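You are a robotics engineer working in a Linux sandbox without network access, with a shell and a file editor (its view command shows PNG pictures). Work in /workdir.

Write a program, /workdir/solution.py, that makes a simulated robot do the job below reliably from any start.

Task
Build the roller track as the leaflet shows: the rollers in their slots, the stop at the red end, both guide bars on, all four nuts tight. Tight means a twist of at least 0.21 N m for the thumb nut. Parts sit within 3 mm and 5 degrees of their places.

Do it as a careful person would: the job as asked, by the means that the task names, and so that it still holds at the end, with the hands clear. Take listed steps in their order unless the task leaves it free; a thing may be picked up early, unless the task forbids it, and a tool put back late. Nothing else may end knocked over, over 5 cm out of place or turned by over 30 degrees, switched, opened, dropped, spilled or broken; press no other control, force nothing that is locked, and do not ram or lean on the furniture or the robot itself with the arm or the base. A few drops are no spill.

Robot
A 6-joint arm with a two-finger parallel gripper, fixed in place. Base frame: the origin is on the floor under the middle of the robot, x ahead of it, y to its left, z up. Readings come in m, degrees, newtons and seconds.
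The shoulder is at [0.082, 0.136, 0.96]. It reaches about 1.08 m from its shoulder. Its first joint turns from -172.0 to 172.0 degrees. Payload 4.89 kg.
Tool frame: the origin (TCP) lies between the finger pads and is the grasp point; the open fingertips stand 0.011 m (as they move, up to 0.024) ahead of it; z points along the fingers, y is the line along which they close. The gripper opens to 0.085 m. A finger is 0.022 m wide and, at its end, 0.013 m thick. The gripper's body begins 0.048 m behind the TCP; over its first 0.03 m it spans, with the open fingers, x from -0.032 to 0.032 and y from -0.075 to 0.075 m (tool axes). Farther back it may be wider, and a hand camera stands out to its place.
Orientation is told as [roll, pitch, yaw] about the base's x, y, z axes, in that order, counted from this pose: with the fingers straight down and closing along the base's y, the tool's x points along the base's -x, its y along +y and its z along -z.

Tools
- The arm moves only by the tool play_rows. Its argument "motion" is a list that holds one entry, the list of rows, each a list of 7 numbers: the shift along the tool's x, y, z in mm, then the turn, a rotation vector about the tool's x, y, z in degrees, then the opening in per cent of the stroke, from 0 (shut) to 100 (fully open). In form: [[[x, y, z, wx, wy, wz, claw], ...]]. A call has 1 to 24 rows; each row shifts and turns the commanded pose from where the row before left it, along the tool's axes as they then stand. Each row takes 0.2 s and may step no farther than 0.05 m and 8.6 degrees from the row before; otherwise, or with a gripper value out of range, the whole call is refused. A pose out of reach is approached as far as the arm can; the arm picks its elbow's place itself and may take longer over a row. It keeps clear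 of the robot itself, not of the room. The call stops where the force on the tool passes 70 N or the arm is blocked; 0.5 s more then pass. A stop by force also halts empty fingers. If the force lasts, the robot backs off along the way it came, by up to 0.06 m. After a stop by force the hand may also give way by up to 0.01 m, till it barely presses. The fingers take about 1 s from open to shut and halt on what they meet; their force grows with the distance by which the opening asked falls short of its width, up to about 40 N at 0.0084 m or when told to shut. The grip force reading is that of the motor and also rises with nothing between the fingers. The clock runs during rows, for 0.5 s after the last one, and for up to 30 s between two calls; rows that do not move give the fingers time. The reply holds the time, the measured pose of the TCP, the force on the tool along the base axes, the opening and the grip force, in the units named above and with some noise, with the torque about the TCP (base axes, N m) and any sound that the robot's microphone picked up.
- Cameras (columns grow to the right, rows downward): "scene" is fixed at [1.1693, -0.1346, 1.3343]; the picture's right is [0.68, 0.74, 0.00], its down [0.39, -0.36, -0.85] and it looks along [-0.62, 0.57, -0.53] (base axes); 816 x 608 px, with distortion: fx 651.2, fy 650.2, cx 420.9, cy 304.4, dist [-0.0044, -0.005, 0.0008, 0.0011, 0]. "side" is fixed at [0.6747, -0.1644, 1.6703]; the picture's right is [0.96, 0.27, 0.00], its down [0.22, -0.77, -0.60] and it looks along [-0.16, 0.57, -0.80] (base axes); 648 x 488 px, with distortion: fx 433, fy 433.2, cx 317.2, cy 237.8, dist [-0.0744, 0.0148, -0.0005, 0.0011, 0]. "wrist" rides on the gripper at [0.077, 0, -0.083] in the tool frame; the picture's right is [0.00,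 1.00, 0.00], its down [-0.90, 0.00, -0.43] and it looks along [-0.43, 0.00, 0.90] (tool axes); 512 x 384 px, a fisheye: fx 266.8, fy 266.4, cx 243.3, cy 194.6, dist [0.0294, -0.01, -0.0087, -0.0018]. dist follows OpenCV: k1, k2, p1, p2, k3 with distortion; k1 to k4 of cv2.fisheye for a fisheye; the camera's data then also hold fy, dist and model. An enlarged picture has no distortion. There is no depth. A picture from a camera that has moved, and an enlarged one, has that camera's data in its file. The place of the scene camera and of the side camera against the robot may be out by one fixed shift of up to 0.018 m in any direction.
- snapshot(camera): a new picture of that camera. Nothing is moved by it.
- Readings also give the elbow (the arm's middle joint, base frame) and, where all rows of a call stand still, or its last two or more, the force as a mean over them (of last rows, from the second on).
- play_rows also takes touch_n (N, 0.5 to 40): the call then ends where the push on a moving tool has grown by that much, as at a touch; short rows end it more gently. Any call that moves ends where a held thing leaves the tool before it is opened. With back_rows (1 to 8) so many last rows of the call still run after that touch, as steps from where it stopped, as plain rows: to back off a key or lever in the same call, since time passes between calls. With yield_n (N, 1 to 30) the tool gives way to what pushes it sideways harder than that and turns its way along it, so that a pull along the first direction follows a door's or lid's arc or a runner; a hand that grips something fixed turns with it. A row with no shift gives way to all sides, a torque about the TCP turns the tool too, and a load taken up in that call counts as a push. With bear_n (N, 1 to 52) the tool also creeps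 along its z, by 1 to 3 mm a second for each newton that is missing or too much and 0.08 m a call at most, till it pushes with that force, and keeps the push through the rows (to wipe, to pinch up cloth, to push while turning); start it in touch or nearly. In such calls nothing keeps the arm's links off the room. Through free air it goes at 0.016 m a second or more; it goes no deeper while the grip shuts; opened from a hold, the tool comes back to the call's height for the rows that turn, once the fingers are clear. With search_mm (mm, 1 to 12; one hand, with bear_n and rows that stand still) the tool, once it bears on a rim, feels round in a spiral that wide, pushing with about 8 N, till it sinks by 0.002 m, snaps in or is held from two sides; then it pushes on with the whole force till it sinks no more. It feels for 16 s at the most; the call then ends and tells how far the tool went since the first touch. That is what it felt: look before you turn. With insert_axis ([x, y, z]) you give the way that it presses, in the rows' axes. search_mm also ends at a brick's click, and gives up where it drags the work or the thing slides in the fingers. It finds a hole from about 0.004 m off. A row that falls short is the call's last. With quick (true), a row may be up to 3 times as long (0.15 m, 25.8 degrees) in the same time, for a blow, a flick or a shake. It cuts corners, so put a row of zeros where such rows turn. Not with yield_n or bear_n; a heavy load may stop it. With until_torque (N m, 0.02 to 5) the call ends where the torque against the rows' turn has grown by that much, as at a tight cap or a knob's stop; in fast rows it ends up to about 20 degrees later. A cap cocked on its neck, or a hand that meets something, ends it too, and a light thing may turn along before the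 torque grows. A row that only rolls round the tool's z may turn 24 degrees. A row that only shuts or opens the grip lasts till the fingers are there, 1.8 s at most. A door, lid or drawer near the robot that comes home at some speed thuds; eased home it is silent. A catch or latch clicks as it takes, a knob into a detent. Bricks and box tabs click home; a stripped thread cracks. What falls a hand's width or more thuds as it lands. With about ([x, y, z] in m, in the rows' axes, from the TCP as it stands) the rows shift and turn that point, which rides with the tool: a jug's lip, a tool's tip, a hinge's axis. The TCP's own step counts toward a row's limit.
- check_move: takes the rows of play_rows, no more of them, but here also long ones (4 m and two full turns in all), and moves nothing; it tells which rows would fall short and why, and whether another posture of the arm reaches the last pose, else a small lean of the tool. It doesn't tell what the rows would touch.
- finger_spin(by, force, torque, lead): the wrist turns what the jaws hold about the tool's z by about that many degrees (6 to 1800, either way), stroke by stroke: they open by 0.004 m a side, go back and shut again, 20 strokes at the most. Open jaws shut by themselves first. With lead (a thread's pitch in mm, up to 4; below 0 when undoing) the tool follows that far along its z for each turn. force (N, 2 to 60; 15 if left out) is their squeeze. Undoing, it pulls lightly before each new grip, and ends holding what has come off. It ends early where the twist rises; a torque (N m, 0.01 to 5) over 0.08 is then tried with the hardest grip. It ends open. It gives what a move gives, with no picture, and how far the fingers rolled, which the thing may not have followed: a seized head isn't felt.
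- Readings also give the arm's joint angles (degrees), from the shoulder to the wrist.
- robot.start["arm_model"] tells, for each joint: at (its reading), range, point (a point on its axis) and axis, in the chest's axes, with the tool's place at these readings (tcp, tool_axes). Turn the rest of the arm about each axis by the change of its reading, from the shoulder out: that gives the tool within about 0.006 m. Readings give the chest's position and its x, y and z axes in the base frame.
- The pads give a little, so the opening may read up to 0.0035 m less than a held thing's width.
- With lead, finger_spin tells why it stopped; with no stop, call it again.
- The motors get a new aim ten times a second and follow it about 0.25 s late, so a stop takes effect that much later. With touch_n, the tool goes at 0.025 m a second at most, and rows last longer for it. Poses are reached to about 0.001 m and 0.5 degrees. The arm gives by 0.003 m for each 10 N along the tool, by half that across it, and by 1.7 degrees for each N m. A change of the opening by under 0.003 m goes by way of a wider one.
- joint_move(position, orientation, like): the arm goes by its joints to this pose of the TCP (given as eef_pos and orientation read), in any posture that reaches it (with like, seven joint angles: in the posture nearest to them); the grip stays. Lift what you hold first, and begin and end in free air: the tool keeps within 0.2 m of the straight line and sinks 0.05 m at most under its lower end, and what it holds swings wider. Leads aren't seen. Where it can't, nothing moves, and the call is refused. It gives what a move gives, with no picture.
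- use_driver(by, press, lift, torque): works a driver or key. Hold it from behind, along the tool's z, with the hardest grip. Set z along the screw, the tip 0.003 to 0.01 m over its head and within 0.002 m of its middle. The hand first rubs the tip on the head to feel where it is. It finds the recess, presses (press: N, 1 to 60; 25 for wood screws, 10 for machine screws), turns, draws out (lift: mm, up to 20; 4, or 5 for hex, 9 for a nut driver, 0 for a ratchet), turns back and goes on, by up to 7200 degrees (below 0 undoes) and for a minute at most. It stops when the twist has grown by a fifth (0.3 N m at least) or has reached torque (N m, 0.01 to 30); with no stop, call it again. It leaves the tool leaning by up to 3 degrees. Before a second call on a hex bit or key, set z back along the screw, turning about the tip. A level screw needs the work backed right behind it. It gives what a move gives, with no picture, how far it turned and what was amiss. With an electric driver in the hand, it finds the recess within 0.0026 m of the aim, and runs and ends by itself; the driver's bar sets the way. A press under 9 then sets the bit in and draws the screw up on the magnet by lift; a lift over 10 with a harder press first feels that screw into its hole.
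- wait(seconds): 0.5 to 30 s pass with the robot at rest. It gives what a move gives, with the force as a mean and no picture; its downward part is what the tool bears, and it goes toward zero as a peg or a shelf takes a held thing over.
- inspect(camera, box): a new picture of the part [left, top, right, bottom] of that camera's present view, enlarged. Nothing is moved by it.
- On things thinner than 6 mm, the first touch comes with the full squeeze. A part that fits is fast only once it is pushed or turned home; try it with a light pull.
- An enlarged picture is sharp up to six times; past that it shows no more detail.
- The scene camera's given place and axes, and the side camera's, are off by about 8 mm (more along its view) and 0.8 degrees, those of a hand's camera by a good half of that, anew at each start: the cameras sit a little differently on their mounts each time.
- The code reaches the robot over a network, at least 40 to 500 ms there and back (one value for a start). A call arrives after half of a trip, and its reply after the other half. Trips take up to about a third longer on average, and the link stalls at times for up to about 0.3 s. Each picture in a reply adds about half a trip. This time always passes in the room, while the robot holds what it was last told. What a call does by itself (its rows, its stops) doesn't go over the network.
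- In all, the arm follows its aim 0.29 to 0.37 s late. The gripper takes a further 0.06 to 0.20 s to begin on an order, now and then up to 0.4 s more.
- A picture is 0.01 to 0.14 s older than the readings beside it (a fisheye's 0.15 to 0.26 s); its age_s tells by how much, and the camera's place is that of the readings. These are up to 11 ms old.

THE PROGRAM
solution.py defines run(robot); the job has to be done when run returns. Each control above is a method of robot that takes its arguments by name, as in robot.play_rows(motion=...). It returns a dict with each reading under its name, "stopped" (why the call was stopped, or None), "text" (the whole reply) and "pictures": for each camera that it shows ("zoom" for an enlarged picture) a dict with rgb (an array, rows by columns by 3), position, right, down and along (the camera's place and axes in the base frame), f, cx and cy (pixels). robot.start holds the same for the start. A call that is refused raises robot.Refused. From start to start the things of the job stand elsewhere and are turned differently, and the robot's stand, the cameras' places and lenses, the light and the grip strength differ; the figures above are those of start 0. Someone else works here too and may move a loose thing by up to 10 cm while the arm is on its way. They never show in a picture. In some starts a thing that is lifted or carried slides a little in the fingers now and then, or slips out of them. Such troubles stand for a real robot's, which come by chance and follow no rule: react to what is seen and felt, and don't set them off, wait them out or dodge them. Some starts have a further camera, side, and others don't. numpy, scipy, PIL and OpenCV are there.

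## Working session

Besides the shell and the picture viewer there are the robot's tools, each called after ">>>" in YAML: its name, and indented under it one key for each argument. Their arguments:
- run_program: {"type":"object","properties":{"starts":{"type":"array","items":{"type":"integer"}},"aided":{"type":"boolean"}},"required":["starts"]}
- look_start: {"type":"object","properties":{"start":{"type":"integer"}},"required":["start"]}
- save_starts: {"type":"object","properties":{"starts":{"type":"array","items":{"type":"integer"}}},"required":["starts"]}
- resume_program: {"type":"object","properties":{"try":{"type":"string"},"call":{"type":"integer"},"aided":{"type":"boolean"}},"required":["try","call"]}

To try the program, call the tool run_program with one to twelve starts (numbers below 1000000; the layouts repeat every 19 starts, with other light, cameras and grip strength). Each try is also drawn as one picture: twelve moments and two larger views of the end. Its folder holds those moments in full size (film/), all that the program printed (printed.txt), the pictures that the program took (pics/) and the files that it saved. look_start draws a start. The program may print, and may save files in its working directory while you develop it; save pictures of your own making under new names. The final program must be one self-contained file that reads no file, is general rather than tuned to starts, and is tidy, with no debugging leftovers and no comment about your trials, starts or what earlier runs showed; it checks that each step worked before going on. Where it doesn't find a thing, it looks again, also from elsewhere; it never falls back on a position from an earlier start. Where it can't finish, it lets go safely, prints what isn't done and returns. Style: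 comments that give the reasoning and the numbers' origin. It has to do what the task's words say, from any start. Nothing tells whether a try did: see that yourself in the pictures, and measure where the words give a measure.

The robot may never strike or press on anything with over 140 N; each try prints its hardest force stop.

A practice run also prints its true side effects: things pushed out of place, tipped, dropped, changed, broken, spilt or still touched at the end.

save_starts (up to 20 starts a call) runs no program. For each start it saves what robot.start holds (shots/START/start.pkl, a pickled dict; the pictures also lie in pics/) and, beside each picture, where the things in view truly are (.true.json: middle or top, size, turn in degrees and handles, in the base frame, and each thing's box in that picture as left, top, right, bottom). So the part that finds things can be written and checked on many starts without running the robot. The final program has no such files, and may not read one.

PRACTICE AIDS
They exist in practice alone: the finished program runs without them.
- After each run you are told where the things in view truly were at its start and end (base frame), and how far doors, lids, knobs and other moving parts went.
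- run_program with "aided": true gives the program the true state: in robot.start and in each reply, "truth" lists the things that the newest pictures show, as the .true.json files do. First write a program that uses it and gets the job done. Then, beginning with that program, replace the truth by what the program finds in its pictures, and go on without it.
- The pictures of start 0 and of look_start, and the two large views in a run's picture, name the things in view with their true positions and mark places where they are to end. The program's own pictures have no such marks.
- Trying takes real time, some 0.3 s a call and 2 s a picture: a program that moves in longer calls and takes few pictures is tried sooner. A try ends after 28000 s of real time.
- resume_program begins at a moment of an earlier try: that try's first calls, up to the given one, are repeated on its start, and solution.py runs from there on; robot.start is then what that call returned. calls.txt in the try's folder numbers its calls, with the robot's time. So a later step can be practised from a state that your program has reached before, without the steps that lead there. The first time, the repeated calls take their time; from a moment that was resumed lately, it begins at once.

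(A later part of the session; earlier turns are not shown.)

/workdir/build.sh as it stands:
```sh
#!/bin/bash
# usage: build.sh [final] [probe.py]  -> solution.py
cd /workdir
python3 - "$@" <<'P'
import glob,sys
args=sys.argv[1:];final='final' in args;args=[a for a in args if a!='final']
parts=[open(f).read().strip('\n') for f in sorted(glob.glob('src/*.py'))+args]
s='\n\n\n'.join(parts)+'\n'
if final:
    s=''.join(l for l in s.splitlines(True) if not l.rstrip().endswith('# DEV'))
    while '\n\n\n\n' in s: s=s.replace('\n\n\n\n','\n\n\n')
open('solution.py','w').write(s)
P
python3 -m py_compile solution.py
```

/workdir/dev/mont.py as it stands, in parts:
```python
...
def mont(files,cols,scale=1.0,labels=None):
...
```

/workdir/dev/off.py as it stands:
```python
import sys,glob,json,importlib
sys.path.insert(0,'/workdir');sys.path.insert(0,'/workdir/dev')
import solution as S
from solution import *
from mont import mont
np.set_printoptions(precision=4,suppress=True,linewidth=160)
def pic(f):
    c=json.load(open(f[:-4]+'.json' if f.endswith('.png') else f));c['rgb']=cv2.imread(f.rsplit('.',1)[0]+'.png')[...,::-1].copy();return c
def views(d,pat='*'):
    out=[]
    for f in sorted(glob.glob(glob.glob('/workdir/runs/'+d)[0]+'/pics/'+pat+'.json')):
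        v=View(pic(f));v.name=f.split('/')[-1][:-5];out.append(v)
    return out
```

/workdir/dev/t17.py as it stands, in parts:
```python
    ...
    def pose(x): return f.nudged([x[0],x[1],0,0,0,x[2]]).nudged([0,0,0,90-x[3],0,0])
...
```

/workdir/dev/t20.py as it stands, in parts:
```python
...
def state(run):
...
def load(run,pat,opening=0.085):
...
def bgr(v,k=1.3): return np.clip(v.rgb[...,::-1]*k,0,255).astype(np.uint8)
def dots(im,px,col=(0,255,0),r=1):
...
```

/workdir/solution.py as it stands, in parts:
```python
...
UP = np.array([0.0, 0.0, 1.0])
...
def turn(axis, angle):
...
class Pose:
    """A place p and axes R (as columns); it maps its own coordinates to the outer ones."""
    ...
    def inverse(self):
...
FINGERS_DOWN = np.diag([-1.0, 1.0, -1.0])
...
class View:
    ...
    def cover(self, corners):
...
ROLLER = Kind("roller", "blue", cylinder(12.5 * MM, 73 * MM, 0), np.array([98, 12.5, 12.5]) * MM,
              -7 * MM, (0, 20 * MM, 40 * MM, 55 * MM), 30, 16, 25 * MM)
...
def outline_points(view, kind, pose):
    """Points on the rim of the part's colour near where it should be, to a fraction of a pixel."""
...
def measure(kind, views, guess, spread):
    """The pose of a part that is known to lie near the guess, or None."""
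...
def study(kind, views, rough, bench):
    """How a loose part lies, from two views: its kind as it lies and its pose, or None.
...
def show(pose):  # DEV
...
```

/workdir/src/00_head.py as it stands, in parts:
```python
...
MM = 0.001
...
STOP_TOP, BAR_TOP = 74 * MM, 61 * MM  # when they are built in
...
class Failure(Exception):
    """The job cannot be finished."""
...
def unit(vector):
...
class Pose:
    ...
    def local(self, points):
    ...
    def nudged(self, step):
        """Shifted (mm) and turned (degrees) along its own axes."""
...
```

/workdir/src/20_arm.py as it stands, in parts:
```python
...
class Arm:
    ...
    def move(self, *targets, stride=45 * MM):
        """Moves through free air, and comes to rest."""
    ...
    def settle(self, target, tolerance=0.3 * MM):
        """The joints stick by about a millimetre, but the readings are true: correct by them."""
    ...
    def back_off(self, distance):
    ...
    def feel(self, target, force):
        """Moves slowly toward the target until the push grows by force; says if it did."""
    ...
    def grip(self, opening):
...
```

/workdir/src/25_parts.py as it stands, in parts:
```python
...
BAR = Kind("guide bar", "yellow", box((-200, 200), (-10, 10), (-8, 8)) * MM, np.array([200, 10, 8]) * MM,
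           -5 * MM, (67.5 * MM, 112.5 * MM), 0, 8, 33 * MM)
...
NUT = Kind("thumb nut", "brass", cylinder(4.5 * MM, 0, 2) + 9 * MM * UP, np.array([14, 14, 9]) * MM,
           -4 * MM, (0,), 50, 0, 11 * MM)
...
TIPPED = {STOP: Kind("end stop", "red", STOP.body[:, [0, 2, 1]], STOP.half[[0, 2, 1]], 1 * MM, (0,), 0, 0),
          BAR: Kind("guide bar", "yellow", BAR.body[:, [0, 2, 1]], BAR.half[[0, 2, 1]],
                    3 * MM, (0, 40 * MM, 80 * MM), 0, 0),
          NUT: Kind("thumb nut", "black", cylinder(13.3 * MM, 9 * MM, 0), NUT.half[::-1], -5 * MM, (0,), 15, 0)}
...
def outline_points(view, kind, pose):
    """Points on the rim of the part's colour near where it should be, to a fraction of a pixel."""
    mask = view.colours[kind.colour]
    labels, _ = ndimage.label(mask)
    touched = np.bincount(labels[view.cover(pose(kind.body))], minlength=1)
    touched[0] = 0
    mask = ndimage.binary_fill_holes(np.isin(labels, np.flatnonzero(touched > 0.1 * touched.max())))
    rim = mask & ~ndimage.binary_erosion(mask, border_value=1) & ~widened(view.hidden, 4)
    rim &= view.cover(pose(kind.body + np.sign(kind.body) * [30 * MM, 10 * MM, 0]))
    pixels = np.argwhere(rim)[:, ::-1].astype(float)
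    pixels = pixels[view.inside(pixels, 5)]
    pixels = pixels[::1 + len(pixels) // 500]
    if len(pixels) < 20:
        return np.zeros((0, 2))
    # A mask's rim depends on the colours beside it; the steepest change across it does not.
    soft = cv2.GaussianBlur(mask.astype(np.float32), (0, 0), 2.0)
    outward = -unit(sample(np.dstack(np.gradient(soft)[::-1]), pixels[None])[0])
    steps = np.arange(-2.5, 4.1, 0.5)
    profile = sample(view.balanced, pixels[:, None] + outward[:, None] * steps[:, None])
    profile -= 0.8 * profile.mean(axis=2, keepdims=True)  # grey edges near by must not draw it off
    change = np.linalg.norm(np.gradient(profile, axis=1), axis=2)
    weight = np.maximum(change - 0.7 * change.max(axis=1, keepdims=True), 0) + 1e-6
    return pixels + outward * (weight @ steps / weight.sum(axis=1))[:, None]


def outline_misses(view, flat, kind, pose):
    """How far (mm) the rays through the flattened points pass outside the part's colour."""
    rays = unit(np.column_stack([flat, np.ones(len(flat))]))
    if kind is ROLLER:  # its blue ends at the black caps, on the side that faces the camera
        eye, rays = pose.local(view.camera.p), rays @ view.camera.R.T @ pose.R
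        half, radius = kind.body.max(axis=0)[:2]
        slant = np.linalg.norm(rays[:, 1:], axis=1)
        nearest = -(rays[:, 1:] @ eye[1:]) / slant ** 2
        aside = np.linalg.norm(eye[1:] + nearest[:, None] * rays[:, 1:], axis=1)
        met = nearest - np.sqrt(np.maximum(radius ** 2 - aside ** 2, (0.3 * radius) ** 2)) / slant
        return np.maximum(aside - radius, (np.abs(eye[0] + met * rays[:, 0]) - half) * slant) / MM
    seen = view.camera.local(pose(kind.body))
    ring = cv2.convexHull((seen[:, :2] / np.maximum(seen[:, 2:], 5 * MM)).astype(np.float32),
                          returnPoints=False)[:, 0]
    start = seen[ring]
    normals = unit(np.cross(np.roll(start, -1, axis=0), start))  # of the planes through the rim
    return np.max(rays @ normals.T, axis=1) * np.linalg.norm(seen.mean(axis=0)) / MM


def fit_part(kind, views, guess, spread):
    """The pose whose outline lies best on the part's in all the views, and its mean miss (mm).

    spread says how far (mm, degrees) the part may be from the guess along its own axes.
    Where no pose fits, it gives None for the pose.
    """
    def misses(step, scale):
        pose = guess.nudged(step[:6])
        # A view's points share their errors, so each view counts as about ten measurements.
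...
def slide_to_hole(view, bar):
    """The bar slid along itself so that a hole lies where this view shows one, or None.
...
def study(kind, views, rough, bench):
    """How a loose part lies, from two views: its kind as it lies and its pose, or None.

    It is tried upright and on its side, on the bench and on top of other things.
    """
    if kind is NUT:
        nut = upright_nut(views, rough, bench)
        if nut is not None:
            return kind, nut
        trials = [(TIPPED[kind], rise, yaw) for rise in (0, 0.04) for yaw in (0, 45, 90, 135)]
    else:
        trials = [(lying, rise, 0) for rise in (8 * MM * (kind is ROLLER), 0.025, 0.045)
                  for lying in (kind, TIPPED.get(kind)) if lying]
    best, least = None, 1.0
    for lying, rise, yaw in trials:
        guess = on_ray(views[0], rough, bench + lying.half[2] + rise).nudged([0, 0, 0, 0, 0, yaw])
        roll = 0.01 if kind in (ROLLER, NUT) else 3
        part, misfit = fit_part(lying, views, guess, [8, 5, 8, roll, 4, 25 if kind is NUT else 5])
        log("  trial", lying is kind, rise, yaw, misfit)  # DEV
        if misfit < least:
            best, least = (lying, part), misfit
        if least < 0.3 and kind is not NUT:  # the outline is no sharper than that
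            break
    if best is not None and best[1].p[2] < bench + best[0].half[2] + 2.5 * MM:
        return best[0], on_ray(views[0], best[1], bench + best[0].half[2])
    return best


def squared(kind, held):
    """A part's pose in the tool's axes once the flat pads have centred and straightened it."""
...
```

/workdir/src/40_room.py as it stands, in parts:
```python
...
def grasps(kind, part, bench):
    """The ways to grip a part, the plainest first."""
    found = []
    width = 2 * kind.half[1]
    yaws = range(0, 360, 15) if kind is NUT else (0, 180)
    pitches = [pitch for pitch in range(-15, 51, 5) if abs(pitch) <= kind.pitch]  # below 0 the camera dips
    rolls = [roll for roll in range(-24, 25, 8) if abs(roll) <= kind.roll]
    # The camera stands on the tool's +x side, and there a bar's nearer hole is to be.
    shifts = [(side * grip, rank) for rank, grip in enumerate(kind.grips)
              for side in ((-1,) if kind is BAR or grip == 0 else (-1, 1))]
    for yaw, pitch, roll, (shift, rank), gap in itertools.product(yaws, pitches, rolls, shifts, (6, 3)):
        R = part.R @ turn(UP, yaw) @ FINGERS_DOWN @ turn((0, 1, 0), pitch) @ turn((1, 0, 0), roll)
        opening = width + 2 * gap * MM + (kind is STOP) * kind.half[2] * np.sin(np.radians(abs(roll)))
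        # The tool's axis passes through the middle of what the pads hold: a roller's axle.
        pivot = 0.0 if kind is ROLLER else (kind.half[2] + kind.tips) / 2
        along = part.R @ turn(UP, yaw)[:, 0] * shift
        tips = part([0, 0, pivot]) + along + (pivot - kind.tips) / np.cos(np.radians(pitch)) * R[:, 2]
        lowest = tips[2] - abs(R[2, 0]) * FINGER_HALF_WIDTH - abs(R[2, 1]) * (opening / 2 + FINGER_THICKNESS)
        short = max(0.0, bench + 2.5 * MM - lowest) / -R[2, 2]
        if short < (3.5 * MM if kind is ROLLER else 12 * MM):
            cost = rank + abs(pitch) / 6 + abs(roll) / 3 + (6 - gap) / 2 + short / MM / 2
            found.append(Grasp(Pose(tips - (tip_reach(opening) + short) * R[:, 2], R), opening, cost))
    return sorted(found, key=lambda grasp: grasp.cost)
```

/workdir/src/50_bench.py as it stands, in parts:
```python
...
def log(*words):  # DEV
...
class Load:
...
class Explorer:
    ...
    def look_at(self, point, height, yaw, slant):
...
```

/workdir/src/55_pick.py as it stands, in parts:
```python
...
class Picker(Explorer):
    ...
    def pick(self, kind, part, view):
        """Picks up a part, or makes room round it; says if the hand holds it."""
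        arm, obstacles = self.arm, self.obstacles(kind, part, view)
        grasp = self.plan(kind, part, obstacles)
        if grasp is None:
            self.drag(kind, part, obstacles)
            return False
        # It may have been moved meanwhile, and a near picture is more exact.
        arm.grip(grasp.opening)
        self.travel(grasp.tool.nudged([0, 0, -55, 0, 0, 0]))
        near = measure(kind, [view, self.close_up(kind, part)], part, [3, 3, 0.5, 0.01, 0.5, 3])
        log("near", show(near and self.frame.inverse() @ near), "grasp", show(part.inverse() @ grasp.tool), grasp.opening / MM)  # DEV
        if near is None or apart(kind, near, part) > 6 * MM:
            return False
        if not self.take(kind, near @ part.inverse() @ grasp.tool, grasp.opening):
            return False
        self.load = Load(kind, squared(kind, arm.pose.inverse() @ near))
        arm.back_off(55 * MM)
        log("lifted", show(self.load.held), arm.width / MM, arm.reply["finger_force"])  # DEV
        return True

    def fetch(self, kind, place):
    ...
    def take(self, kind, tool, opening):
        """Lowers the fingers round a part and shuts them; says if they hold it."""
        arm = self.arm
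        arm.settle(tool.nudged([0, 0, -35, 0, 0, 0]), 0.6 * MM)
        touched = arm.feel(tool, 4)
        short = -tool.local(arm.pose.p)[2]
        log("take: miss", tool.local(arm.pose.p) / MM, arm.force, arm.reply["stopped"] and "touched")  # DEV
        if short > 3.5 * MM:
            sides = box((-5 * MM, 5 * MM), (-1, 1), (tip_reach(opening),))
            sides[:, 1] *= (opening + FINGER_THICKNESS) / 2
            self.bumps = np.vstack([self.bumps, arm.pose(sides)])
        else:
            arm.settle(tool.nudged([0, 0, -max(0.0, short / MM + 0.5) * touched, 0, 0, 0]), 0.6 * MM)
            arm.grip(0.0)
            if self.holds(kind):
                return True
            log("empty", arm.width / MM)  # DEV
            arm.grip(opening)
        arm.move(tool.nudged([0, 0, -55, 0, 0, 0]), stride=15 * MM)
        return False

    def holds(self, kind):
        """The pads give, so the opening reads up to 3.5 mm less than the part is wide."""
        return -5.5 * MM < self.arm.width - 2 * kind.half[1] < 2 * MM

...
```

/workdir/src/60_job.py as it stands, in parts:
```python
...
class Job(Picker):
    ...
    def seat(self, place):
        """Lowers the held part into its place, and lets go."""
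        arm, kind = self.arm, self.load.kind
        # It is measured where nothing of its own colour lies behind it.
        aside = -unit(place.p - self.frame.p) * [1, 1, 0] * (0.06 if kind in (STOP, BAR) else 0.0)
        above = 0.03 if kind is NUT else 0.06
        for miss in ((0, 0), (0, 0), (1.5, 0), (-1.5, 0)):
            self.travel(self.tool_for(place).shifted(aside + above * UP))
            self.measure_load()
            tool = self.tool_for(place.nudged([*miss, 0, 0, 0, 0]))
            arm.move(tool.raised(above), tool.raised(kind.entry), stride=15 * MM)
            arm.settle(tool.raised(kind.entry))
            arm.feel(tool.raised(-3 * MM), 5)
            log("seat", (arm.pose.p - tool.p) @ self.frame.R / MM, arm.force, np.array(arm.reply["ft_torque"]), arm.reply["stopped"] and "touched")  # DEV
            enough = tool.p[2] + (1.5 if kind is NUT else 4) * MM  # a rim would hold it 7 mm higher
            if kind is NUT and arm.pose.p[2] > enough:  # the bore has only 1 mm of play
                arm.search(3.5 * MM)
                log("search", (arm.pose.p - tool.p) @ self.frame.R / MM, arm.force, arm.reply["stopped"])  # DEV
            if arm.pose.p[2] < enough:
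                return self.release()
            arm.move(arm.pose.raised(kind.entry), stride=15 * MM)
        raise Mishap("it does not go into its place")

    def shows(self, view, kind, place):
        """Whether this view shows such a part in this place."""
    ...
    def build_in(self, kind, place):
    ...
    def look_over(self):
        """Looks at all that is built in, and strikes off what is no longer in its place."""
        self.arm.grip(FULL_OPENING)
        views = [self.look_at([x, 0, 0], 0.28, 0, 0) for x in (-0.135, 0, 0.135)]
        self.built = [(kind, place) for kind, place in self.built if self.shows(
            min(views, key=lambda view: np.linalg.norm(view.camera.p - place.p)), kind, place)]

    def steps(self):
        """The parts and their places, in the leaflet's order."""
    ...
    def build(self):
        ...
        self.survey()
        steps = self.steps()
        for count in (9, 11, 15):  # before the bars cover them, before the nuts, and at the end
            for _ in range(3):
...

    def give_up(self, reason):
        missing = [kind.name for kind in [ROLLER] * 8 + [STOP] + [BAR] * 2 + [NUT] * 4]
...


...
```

View /workdir/view/a.png

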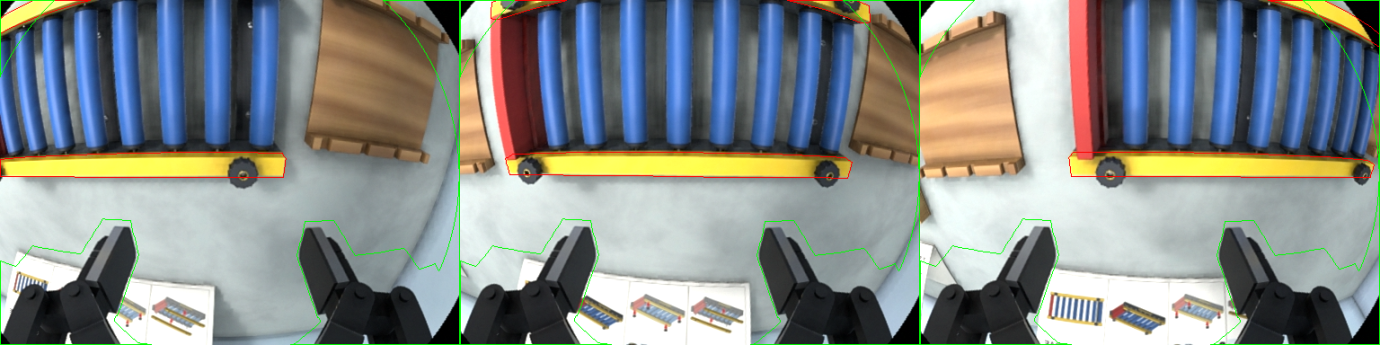

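```bash
cd /workdir && grep -h -B6 "locate guide bar" runs/025_start2/log.txt | head -40 | cut -c1-110; grep -h -B6 "locate guide bar" runs/025_start11/log.txt | head -30 | cut -c1-110; grep -h "lifted" runs/025_start*/log.txt | awk '{print $(NF-1)}' | tr '\n' ' '; sed -n 1,22p runs/025_start2/log.txt | cut -c1-140; ls runs/025_start2/pics | grep png | sed -n 18,34p | tr '\n' ' '
```

```text
shows roller 4038 1.0
shows roller 4023 1.0
shows roller 4064 1.0
shows roller 4105 1.0
shows end stop 4405 1.0
  trial True 0.0 0 0.1
locate guide bar True [-18.4 219.8 8.0] [0.0 0.0 4.1] [-18.6 219.6 8.0] [0.0 0.0 4.0]
--
in hand [-67.1 0.1 18.1] [180.0 -1.2 179.9] 20.1
seat [-0.01  0.51  0.79] [0.6 0.  0.4] [ 0.19  0.19 -0.01] touched
shows guide bar 14794 1.0
BUILT guide bar 717.5
  trial True 0.0 0 0.44
  trial False 0.0 0 0.25
locate guide bar False [-25.8 130.2 8.0] [0.0 0.0 -5.1] [-25.2 132.0 10.0] [0.0 0.0 -5.0]
--
grip_width: 0.0
finger_force: 29.8
joint angles: [39.1, 45.3, 0.0, 81.7, 127.0, 90.3, -1.0]
elbow: [0.2892, 0.1948, 1.2593]
joints allow a turn about the tool
  trial True 0.0 0 0.14
locate guide bar True [-25.4 130.1 8.0] [0.0 0.0 -5.1] [-23.2 131.1 8.0] [0.0 0.0 -5.0]
--
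  trial True 0.0 0 0.54
  trial False 0.0 0 0.45
  trial True 0.02 0 0.56
  trial False 0.02 0 0.47
  trial True 0.04 0 inf
  trial False 0.04 0 inf
locate guide bar False [-19.3 158.0 8.0] [0.0 0.0 -5.9] [-20.2 157.1 14.8] [5.8 -0.4 -5.9]
near [-20.6 156.9 13.8] [5.8 -1.3 -5.9] grasp [-80.0 0.0 26.7] [180.0 0.0 180.0] 28.0
take: miss [-0.98  0.65  0.48] [-0.4 -0.9 -0.5] None
empty 0.2
  trial True 0.0 0 0.25
locate guide bar True [-19.0 166.4 8.0] [0.0 0.0 -7.5] [-22.5 167.1 8.0] [0.0 0.0 -7.5]
--
  trial True 0.0 0 inf
  trial False 0.0 0 inf
  trial True 0.02 0 0.38
  trial True 0.0 0 0.44
  trial False 0.0 0 0.31
  trial True 0.02 0 0.33
  trial False 0.02 0 0.31
  trial True 0.04 0 0.48
  trial False 0.04 0 inf
locate guide bar False [-29.9 223.1 8.0] [0.0 0.0 0.4] [-28.4 224.2 10.0] [0.0 0.0 0.5]
near None grasp [0.0 0.0 26.7] [180.0 0.0 180.0] 28.0
  trial True 0.0 0 0.19
locate guide bar True [-28.4 223.1 8.0] [0.0 0.0 0.4] [-29.7 223.6 8.0] [0.0 0.0 0.4]
--
  trial True 0.0 0 0.46
  trial False 0.0 0 0.42
  trial True 0.02 0 0.47
  trial False 0.02 0 0.48
  trial True 0.04 0 inf
  trial False 0.04 0 inf
locate guide bar False [-70.3 169.3 8.0] [0.0 0.0 -1.1] [-68.8 167.9 13.8] [2.8 -0.8 -1.0]
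near [-68.7 168.0 13.9] [2.8 -0.7 -1.0] grasp [-0.0 -0.0 26.7] [180.0 0.0 180.0] 28.0
take: miss [-1.03 -0.93 -0.07] [-0.8  0.7 -0.2] None
empty 0.0
  trial True 0.0 0 0.25
locate guide bar True [-68.8 171.0 8.0] [0.0 0.0 179.0] [-69.2 171.0 8.0] [0.0 0.0 179.0]
--
  trial True 0.0 0 inf
  trial False 0.0 0 0.57
  trial True 0.02 0 0.35
  trial False 0.02 0 0.41
  trial True 0.04 0 0.39
  trial False 0.04 0 0.47
24.4 24.3 24.3 24.4 24.7 24.3 24.3 24.5 15.8 19.7 20.4 28.1 27.3 27.8 28.0 24.2 24.2 24.5 24.6 24.7 24.4 24.5 24.3 16.0 20.1 20.0 28.0 27.0 27.1 27.7 frame [456.0 441.7 739.9] [0.0 0.0 -45.0] mount [0.8 -4.3 5.2] [0.0 -0.0 -0.3] 0.6
survey [8, 1, 2, 4] end -0.54 [85.6 385.0 133.5] [64.0 0.0 -5.2]
  trial True 0.01 0 0.69
  trial True 0.02 0 0.69
  trial True 0.04 0 inf
locate roller True [-219.1 -27.2 20.0] [0.0 0.0 95.3] [-219.0 -28.6 12.5] [0.0 0.0 94.9]
near [-219.1 -28.4 12.2] [-0.0 0.0 94.7] grasp [40.0 -0.0 15.8] [180.0 0.0 180.0] 37.0
take: miss [-0.51  1.6  -1.  ] [ 0.1 -0.5  0.8] touched
lifted [40.5 -0.0 17.7] [180.0 -0.2 180.0] 24.2 38.3
in hand [37.8 -0.1 18.2] [-180.0 -0.5 179.9] 24.2
seat [-0.14  0.77 15.38] [ 1.9  1.3 -1. ] [ 0.05 -0.07  0.08] touched
in hand [37.6 -0.1 18.1] [-180.0 -1.0 179.9] 24.2
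seat [ 0.57  0.88 15.7 ] [0.8 0.5 0. ] [ 0.02 -0.04 -0.02] touched
in hand [37.2 -0.2 17.5] [-180.0 -0.7 179.9] 24.2
seat [ 0.04  0.4  -0.39] [0.2 0.  0.1] [ 0.04 -0.07  0.01] touched
sits roller [-0.7 -0.1 -0.7] [0.0 0.3 0.1]
BUILT roller 196.2
  trial True 0.01 0 0.14
locate roller True [-318.4 -4.5 20.0] [0.0 0.0 85.8] [-318.9 -10.8 25.5] [0.0 0.1 85.9]
near [-319.0 -10.7 25.6] [0.0 0.1 85.9] grasp [0.0 0.0 15.8] [180.0 0.0 180.0] 37.0
take: miss [-0.18 -0.4  -0.16] [-0.5  0.3  0.5] None
lifted [0.1 0.0 16.0] [180.0 0.1 180.0] 24.2 37.9
057_wrist.png 060_wrist.png 063_wrist.png 067_wrist.png 069_wrist.png 073_zoom.png 087_zoom.png 099_zoom.png 1001_wrist.png 1003_wrist.png 1006_zoom.png 1009_wrist.png 1011_wrist.png 1014_wrist.png 1018_wrist.png 1021_wrist.png 1024_wrist.png 
```

```bash
cd /workdir/dev && cat > t31.py <<'E'
from t20 import *
import solution as S
S.log=lambda *a:print(*a)
def outl(im,v,kind,p,col=(0,0,255)):
    c=v.cover(p(kind.body));e=c&~ndimage.binary_erosion(c);im[e]=col;return im
if __name__=='__main__':
  run='025_start2';f,m,t,lens=state(run)
  ims=[]
  rough=Pose(f([-0.2191,-0.0272,0.02]),f.R@turn(UP,95.3))
  V=load(run,'06[79]_wrist',0.06)
  k,p=study(ROLLER,V,rough,f.p[2])
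  for v in V: ims.append(dots(outl(bgr(v),v,k,p),outline_points(v,k,p),r=0))
  for v in load(run,'073_zoom',0.037): ims.append(dots(outl(bgr(v),v,k,p),outline_points(v,k,p),r=0))
  for v in load(run,'087_zoom',0.0242):
    g=v.tool@Pose([0.0405,0,0.0177],FINGERS_DOWN)
    q=measure(ROLLER,[v],g,[4,.5,2,.01,6,.5]);print(show(v.tool.inverse()@q))
    ims.append(dots(outl(bgr(v),v,k,g),outline_points(v,k,g),r=0))
  cv2.imwrite('../view/a.png',mont(ims,2,1.3))
E
python3 t31.py
```

```text
  trial True 0.008 0 0.6853966579882711
  trial True 0.025 0 0.6874674856528548
  trial True 0.045 0 inf
[37.8 -0.1 18.2] [-180.0 -0.5 179.9]
```

View /workdir/view/a.png

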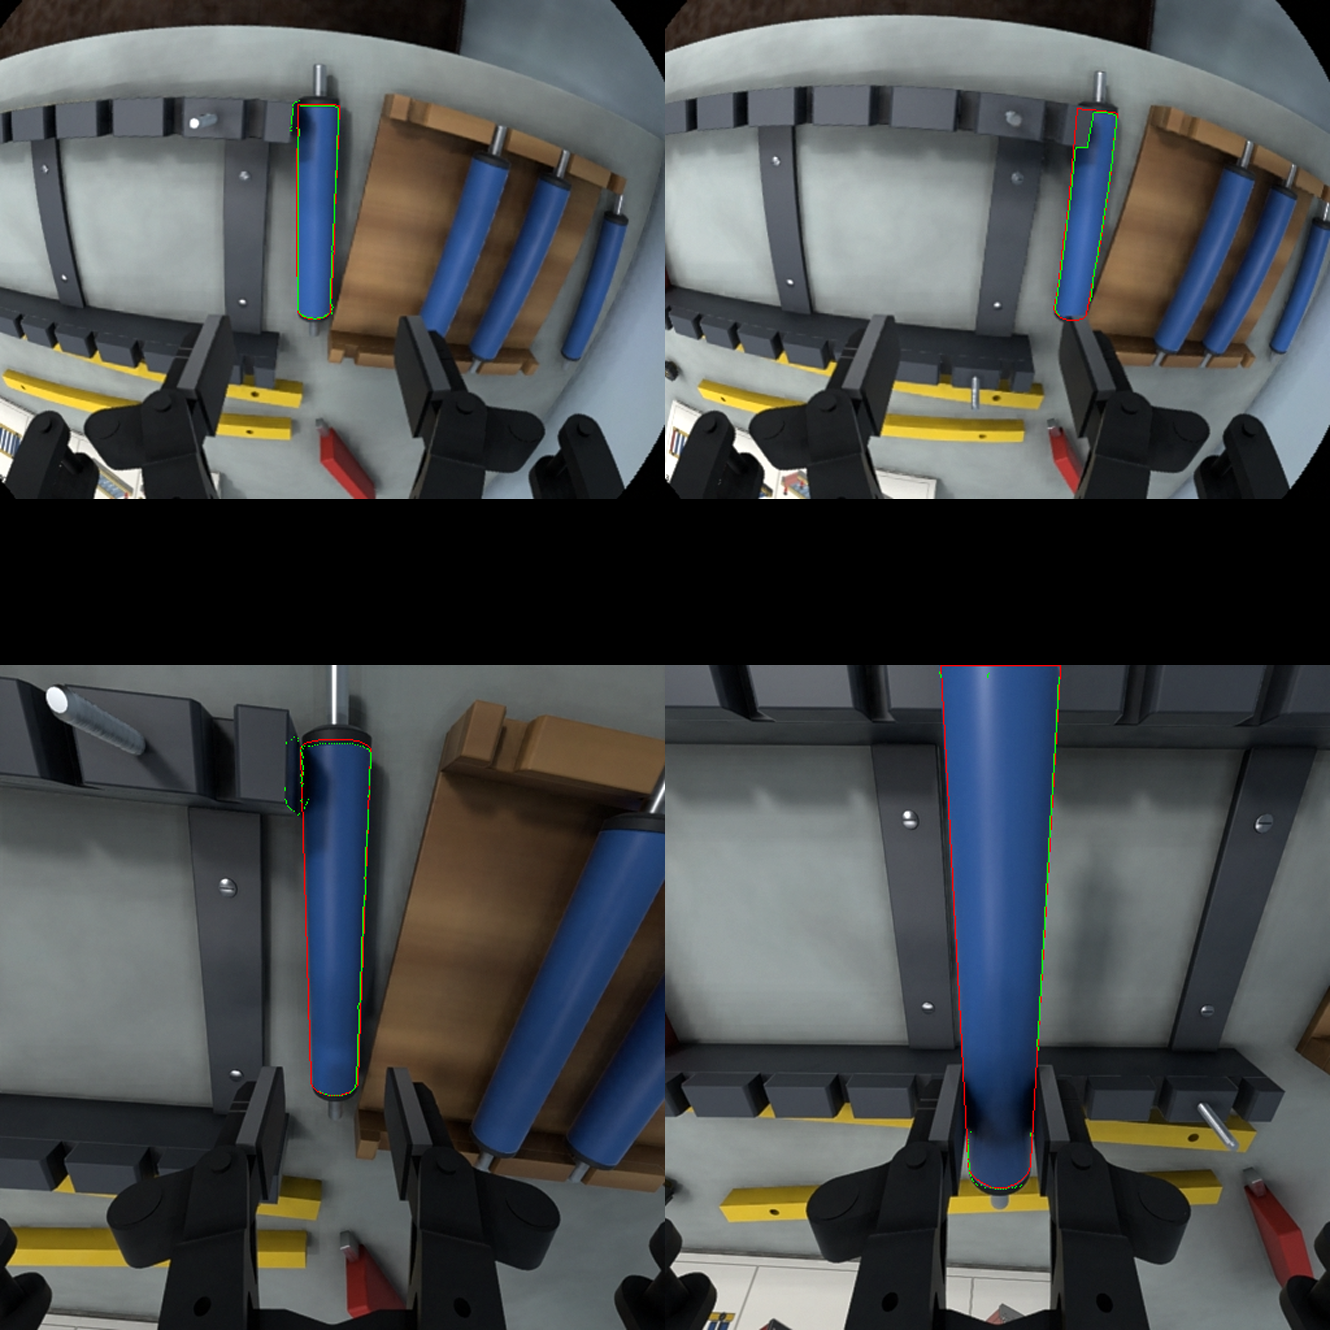

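```bash
cd /workdir/dev && ls ../runs/025_start11/pics | grep png | sort -n | awk -F_ '$1>395 && $1<540' | tr '\n' ' '; ls ../runs/025_start2/pics | grep png | sort -n | awk -F_ '$1>365 && $1<480' | tr '\n' ' '
```

```text
398_wrist.png 401_wrist.png 404_zoom.png 407_wrist.png 409_wrist.png 412_zoom.png 422_zoom.png 432_zoom.png 435_wrist.png 437_wrist.png 441_zoom.png 455_wrist.png 457_wrist.png 461_zoom.png 476_zoom.png 487_zoom.png 490_wrist.png 492_wrist.png 494_wrist.png 497_wrist.png 499_wrist.png 502_zoom.png 514_zoom.png 526_zoom.png 370_zoom.png 373_wrist.png 375_wrist.png 377_wrist.png 380_wrist.png 382_wrist.png 385_zoom.png 398_zoom.png 409_zoom.png 412_wrist.png 414_wrist.png 424_wrist.png 426_wrist.png 437_wrist.png 440_wrist.png 443_wrist.png 446_zoom.png 456_wrist.png 458_wrist.png 461_zoom.png 474_zoom.png 
```

```bash
cd /workdir/dev && cat > t32.py <<'E'
from t31 import *
ims=[]
for run,pat,r in [('025_start11',('398_wrist','401_wrist'),(-.0299,.2231,.4)),('025_start11',('435_wrist','437_wrist'),(-.0703,.1693,-1.1)),('025_start2',('412_wrist','414_wrist'),(-.0258,.1302,-5.1))]:
  f,m,t,lens=state(run)
  rough=Pose(f([r[0],r[1],0.008]),f.R@turn(UP,r[2]))
  V=[load(run,p,0.06)[0] for p in pat]
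  p,mis=fit_part(BAR,V,rough,[8,5,8,3,4,5]);print(show(f.inverse()@p),mis)
  for v in V: ims.append(dots(outl(bgr(v),v,BAR,p),outline_points(v,BAR,rough),r=0)[:300,100:400])
cv2.imwrite('../view/a.png',mont(ims,3,1.6))
E
python3 t32.py
```

```text
[-27.0 223.0 14.2] [3.8 2.4 0.6] 0.4345126708209413
[-69.6 169.9 8.9] [5.6 0.5 -1.1] 0.45643199808396756
[-22.0 129.7 18.2] [7.7 0.2 -5.0] 0.44175035543101715
```

View /workdir/view/a.png

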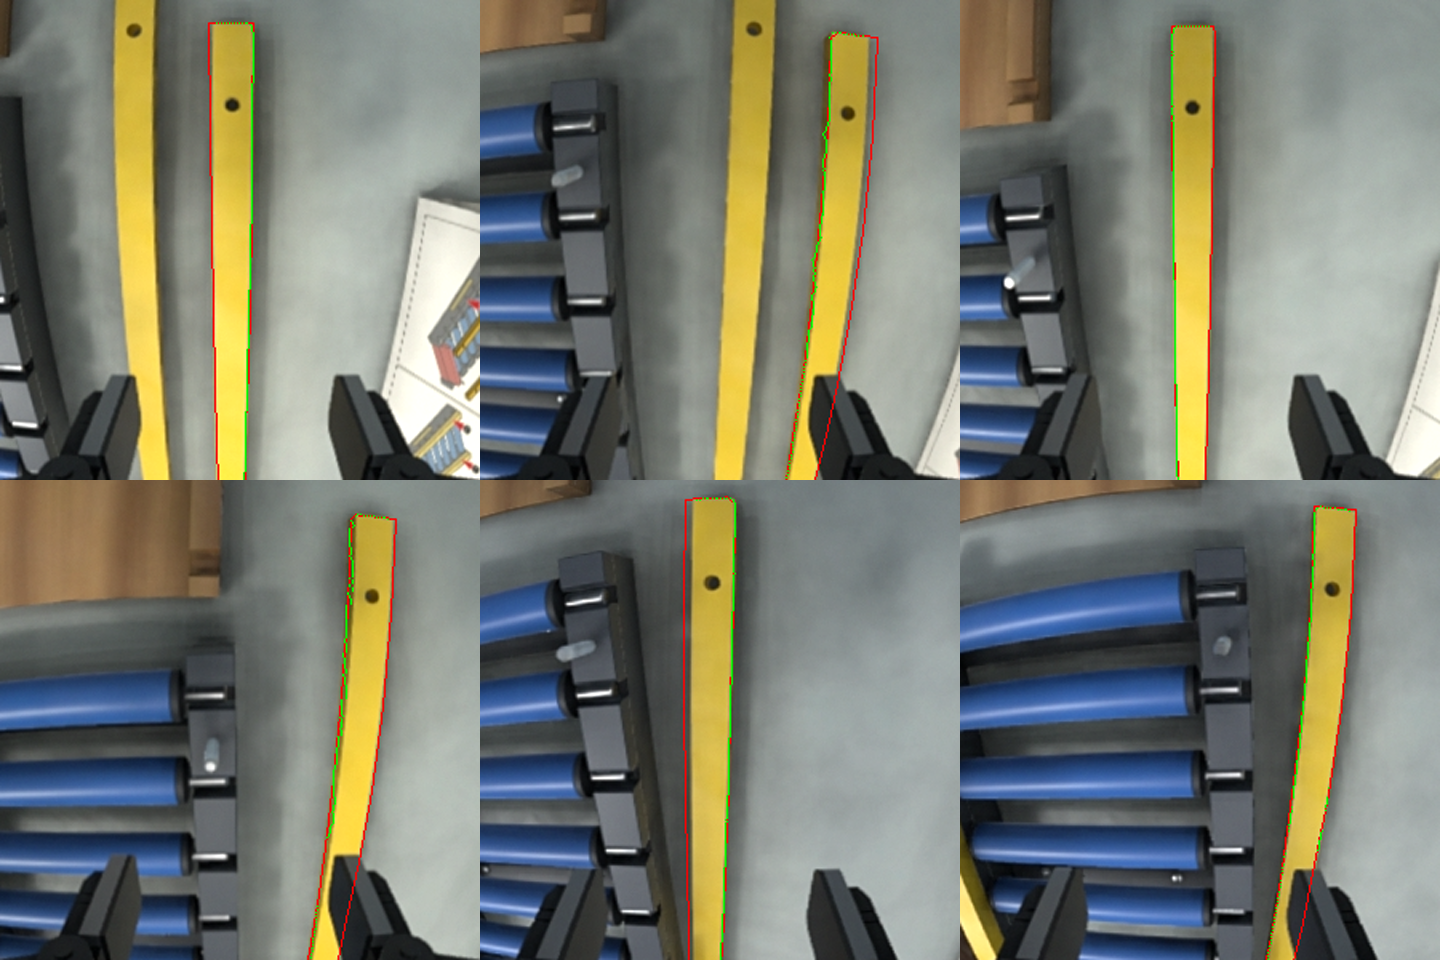

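```bash
cd /workdir && python3 - <<'E'
import re
p='src/25_parts.py';s=open(p).read()
old=s[s.index("    seen = view.camera.local(pose(kind.body))\n"):s.index("def fit_part")]
new='''    whole = hull_misses(view.camera.local(pose(kind.body)), rays)
    if kind.colour == "black":
        return whole
    # A box's side may lie in deep shade, and then the rim of its top is what shows.
    top = hull_misses(view.camera.local(pose(kind.body[kind.body[:, 2] > 0])), rays)
    return np.where(np.abs(top) < np.abs(whole), top, whole)


'''
s=s.replace(old,new)
s=s.replace('''def outline_misses(view, flat, kind, pose):''','''def hull_misses(corners, rays):
    """How far (mm) rays pass outside a convex body; all in the camera's axes."""
    flat = corners[:, :2] / np.maximum(corners[:, 2:], 5 * MM)
    ring = corners[cv2.convexHull(flat.astype(np.float32), returnPoints=False)[:, 0]]
    normals = unit(np.cross(np.roll(ring, -1, axis=0), ring))  # of the planes through the rim
    return np.max(rays @ normals.T, axis=1) * np.linalg.norm(corners.mean(axis=0)) / MM


def outline_misses(view, flat, kind, pose):''')
s=s.replace("roll = 0.01 if kind in (ROLLER, NUT) else 3","roll = 0.01 if kind in (ROLLER, NUT) else 1")
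open(p,'w').write(s)
E
./build.sh && cd dev && cat > t33.py <<'E'
from t31 import *
S.log=lambda *a:print('   ',*[round(x,2) if isinstance(x,float) else x for x in a[1:]],end=';')
for run,pat,r in [('025_start11',('398_wrist','401_wrist'),(-.0299,.2231,.4)),('025_start11',('407_wrist','409_wrist'),(-.0284,.2231,.4)),('025_start11',('435_wrist','437_wrist'),(-.0703,.1693,-1.1)),('025_start2',('412_wrist','414_wrist'),(-.0258,.1302,-5.1)),('025_start2',('440_wrist','443_wrist'),(-.0193,.158,-5.9)),('025_start2',('380_wrist','382_wrist'),(-.0184,.2198,4.1))]:
  f,m,t,lens=state(run)
  rough=Pose(f([r[0],r[1],0.008]),f.R@turn(UP,r[2]))
  V=[load(run,p,0.06)[0] for p in pat]
  k,p=study(BAR,V,rough,f.p[2]);print(k is BAR,show(f.inverse()@p), show(f.inverse()@(slide_to_hole(V[0],p) or f)))
  print('   tipped',fit_part(TIPPED[BAR],V,rough,[8,5,8,1,4,5])[1], show(f.inverse()@fit_part(BAR,V,rough,[8,5,8,1,4,5])[0]))
E
python3 t33.py
```

```text
    True 0.0 0 0.43;    False 0.0 0 0.31;    True 0.03 0 0.49;    False 0.03 0 0.31;    True 0.04 0 inf;    False 0.04 0 inf;False [-29.4 224.4 10.0] [0.0 0.0 0.5] [-29.6 224.4 10.0] [0.0 0.0 0.5]
   tipped 0.3129497657531972 [-29.5 222.6 7.2] [0.6 0.2 0.4]
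    True 0.0 0 0.14;True [-30.0 222.8 8.0] [0.0 0.0 0.4] [-29.5 222.8 8.0] [0.0 0.0 0.4]
   tipped 0.12581495782152707 [-29.6 222.8 7.4] [0.3 0.1 0.4]
    True 0.0 0 0.44;    False 0.0 0 0.45;    True 0.03 0 0.44;    False 0.03 0 0.5;    True 0.04 0 inf;    False 0.04 0 inf;True [-68.4 169.5 8.0] [0.0 0.0 -1.1] [-70.0 169.6 8.0] [0.0 0.0 -1.1]
   tipped 0.4495485270609551 [-69.3 169.5 9.3] [2.1 0.8 -1.1]
    True 0.0 0 0.12;True [-25.2 131.0 8.0] [0.0 0.0 -5.0] [-24.4 130.9 8.0] [0.0 0.0 -5.0]
   tipped 0.36595214754774197 [-24.6 130.8 7.0] [0.1 -0.1 -5.0]
    True 0.0 0 0.37;    False 0.0 0 0.56;    True 0.03 0 0.51;    False 0.03 0 0.51;    True 0.04 0 inf;    False 0.04 0 inf;True [-23.8 158.3 8.0] [0.0 0.0 -5.9] [-21.8 158.1 8.0] [0.0 0.0 -5.9]
   tipped 0.5648987478229424 [-22.8 158.2 6.3] [1.0 -0.4 -5.9]
    True 0.0 0 0.11;True [-18.5 219.3 8.0] [0.0 0.0 4.0] [-18.0 219.3 8.0] [0.0 0.0 4.0]
   tipped 0.13353062510602948 [-18.1 219.3 7.5] [0.5 -0.0 4.0]
```

```bash
cd /workdir && python3 - <<'E'
p='src/25_parts.py';s=open(p).read()
s=s.replace("    pixels = pixels[::1 + len(pixels) // 500]\n","    pixels = pixels[::1 + 2 * (len(pixels) // 700)]  # an odd stride takes from both sides\n")
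open(p,'w').write(s)
E
./build.sh && cd dev && python3 t33.py && python3 t31.py
```

```text
    True 0.0 0 0.31;    False 0.0 0 0.77;    True 0.03 0 0.31;    False 0.03 0 inf;    True 0.04 0 0.3;    False 0.04 0 inf;True [-30.5 222.8 8.0] [0.0 0.0 0.4] [-29.7 222.8 8.0] [0.0 0.0 0.4]
   tipped 0.774777151330571 [-29.8 222.8 6.9] [0.9 0.1 0.4]
    True 0.0 0 0.31;    False 0.0 0 0.84;    True 0.03 0 0.31;    False 0.03 0 inf;    True 0.04 0 inf;    False 0.04 0 inf;True [-30.2 222.8 8.0] [0.0 0.0 0.4] [-29.5 222.8 8.0] [0.0 0.0 0.4]
   tipped 0.847713459541632 [-29.6 222.8 7.0] [0.9 0.1 0.4]
    True 0.0 0 0.29;True [-70.5 169.6 8.0] [0.0 0.0 -1.1] [-70.0 169.6 8.0] [0.0 0.0 -1.1]
   tipped 0.7836477863809762 [-70.1 169.6 7.3] [3.2 0.1 -1.1]
    True 0.0 0 0.17;True [-24.5 130.8 8.0] [0.0 0.0 -5.0] [-24.4 130.8 8.0] [0.0 0.0 -5.0]
   tipped 0.7321348264220082 [-24.2 130.7 7.5] [-0.0 0.1 -5.0]
    True 0.0 0 0.27;True [-22.8 158.3 8.0] [0.0 0.0 -5.9] [-21.8 158.2 8.0] [0.0 0.0 -5.9]
   tipped 0.7939916219909102 [-22.1 158.2 7.0] [1.5 0.0 -5.9]
    True 0.0 0 0.19;True [-18.6 219.5 8.0] [0.0 0.0 4.0] [-18.0 219.5 8.0] [0.0 0.0 4.0]
   tipped 0.9058186933779508 [-18.2 219.5 7.3] [1.4 -0.1 4.0]
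  trial True 0.008 0 0.6853966579882711
  trial True 0.025 0 0.6874674856528548
  trial True 0.045 0 inf
[38.0 -0.2 18.0] [-180.0 -0.7 179.9]
```

```bash
cd /workdir && python3 - <<'E'
def sub(p,a,b):
    s=open(p).read();assert s.count(a)==1,(p,a,s.count(a));open(p,'w').write(s.replace(a,b))
sub('src/25_parts.py',"least < 0.3 and","least < 0.35 and")
sub('src/40_room.py','''    # The camera stands on the tool's +x side, and there a bar's nearer hole is to be.
    shifts = [(side * grip, rank) for rank, grip in enumerate(kind.grips)
''','''    # The camera stands on the tool's +x side, and there it has to see an end, or a bar's hole.
    shifts = [(side * grip, rank * (2 + side)) for rank, grip in enumerate(kind.grips)
''')
sub('src/60_job.py',"(1.5, 0), (-1.5, 0)):","(2.2, 0), (-2.2, 0)):")
sub('src/60_job.py',"self.look_at([x, 0, 0], 0.28, 0, 0)","self.look_at([x, 0, BAR_TOP], 0.24, 0, 14)")
s=open('src/60_job.py').read()
old=s[s.index("        for count in (9, 11, 15)"):s.index("    def give_up")]
sub('src/60_job.py',old,'''        for _ in range(3):  # the rollers and the stop are looked over before the bars lock them in
            for step in steps[:9]:
                if step not in self.built:
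                    self.build_in(*step)
            self.look_over()
            if len(self.built) == 9:
                break
        else:
            raise Failure("the parts do not stay in their slots")
        for step in steps[9:]:
            self.build_in(*step)
        self.look_over()
        if len(self.built) < len(steps):
            raise Failure("the last look does not show every part in its place")

''')
sub('src/55_pick.py','''            if self.holds(kind):
                return True
''','''            # No part weighs over 3 N; what resists far more is not loose.
            if self.holds(kind) and not arm.feel(arm.pose.nudged([0, 0, -6, 0, 0, 0]), 15):
                return True
''')
sub('src/55_pick.py','''        if not self.take(kind, near @ part.inverse() @ grasp.tool, grasp.opening):
            return False
        self.load = Load(kind, squared(kind, arm.pose.inverse() @ near))
        arm.back_off(55 * MM)
        log("lifted", show(self.load.held), arm.width / MM, arm.reply["finger_force"])  # DEV
        return True
''','''        tool = near @ part.inverse() @ grasp.tool
        if self.take(kind, tool, grasp.opening):
            self.load = Load(kind, squared(kind, arm.pose.inverse() @ near))
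            # A part weighs a few newtons; what resists far more is not loose, or has slipped out.
            if not arm.feel(arm.pose.nudged([0, 0, -6, 0, 0, 0]), 15):
                arm.back_off(50 * MM)
                log("lifted", show(self.load.held), arm.width / MM, arm.reply["finger_force"], arm.force)  # DEV
                return True
            log("STUCK", arm.reply["stopped"], arm.force)  # DEV
        self.load = None
        arm.grip(grasp.opening)
        arm.move(tool.nudged([0, 0, -55, 0, 0, 0]), stride=15 * MM)
        return False
''')
s=open('src/55_pick.py').read()
old=s[s.index("            self.bumps = np.vstack([self.bumps, arm.pose(sides)])"):s.index("    def holds")]
sub('src/55_pick.py',old,'''            self.bumps = np.vstack([self.bumps, arm.pose(sides)])
            return False
        arm.settle(tool.nudged([0, 0, -max(0.0, short / MM + 0.5) * touched, 0, 0, 0]), 0.6 * MM)
        arm.grip(0.0)
        if not self.holds(kind):  # DEV
            log("empty", arm.width / MM)  # DEV
        return self.holds(kind)

''')
E
./build.sh; grep -il "crack\|thud\|click" runs/025*/calls.txt
```

```text
(no output)
```

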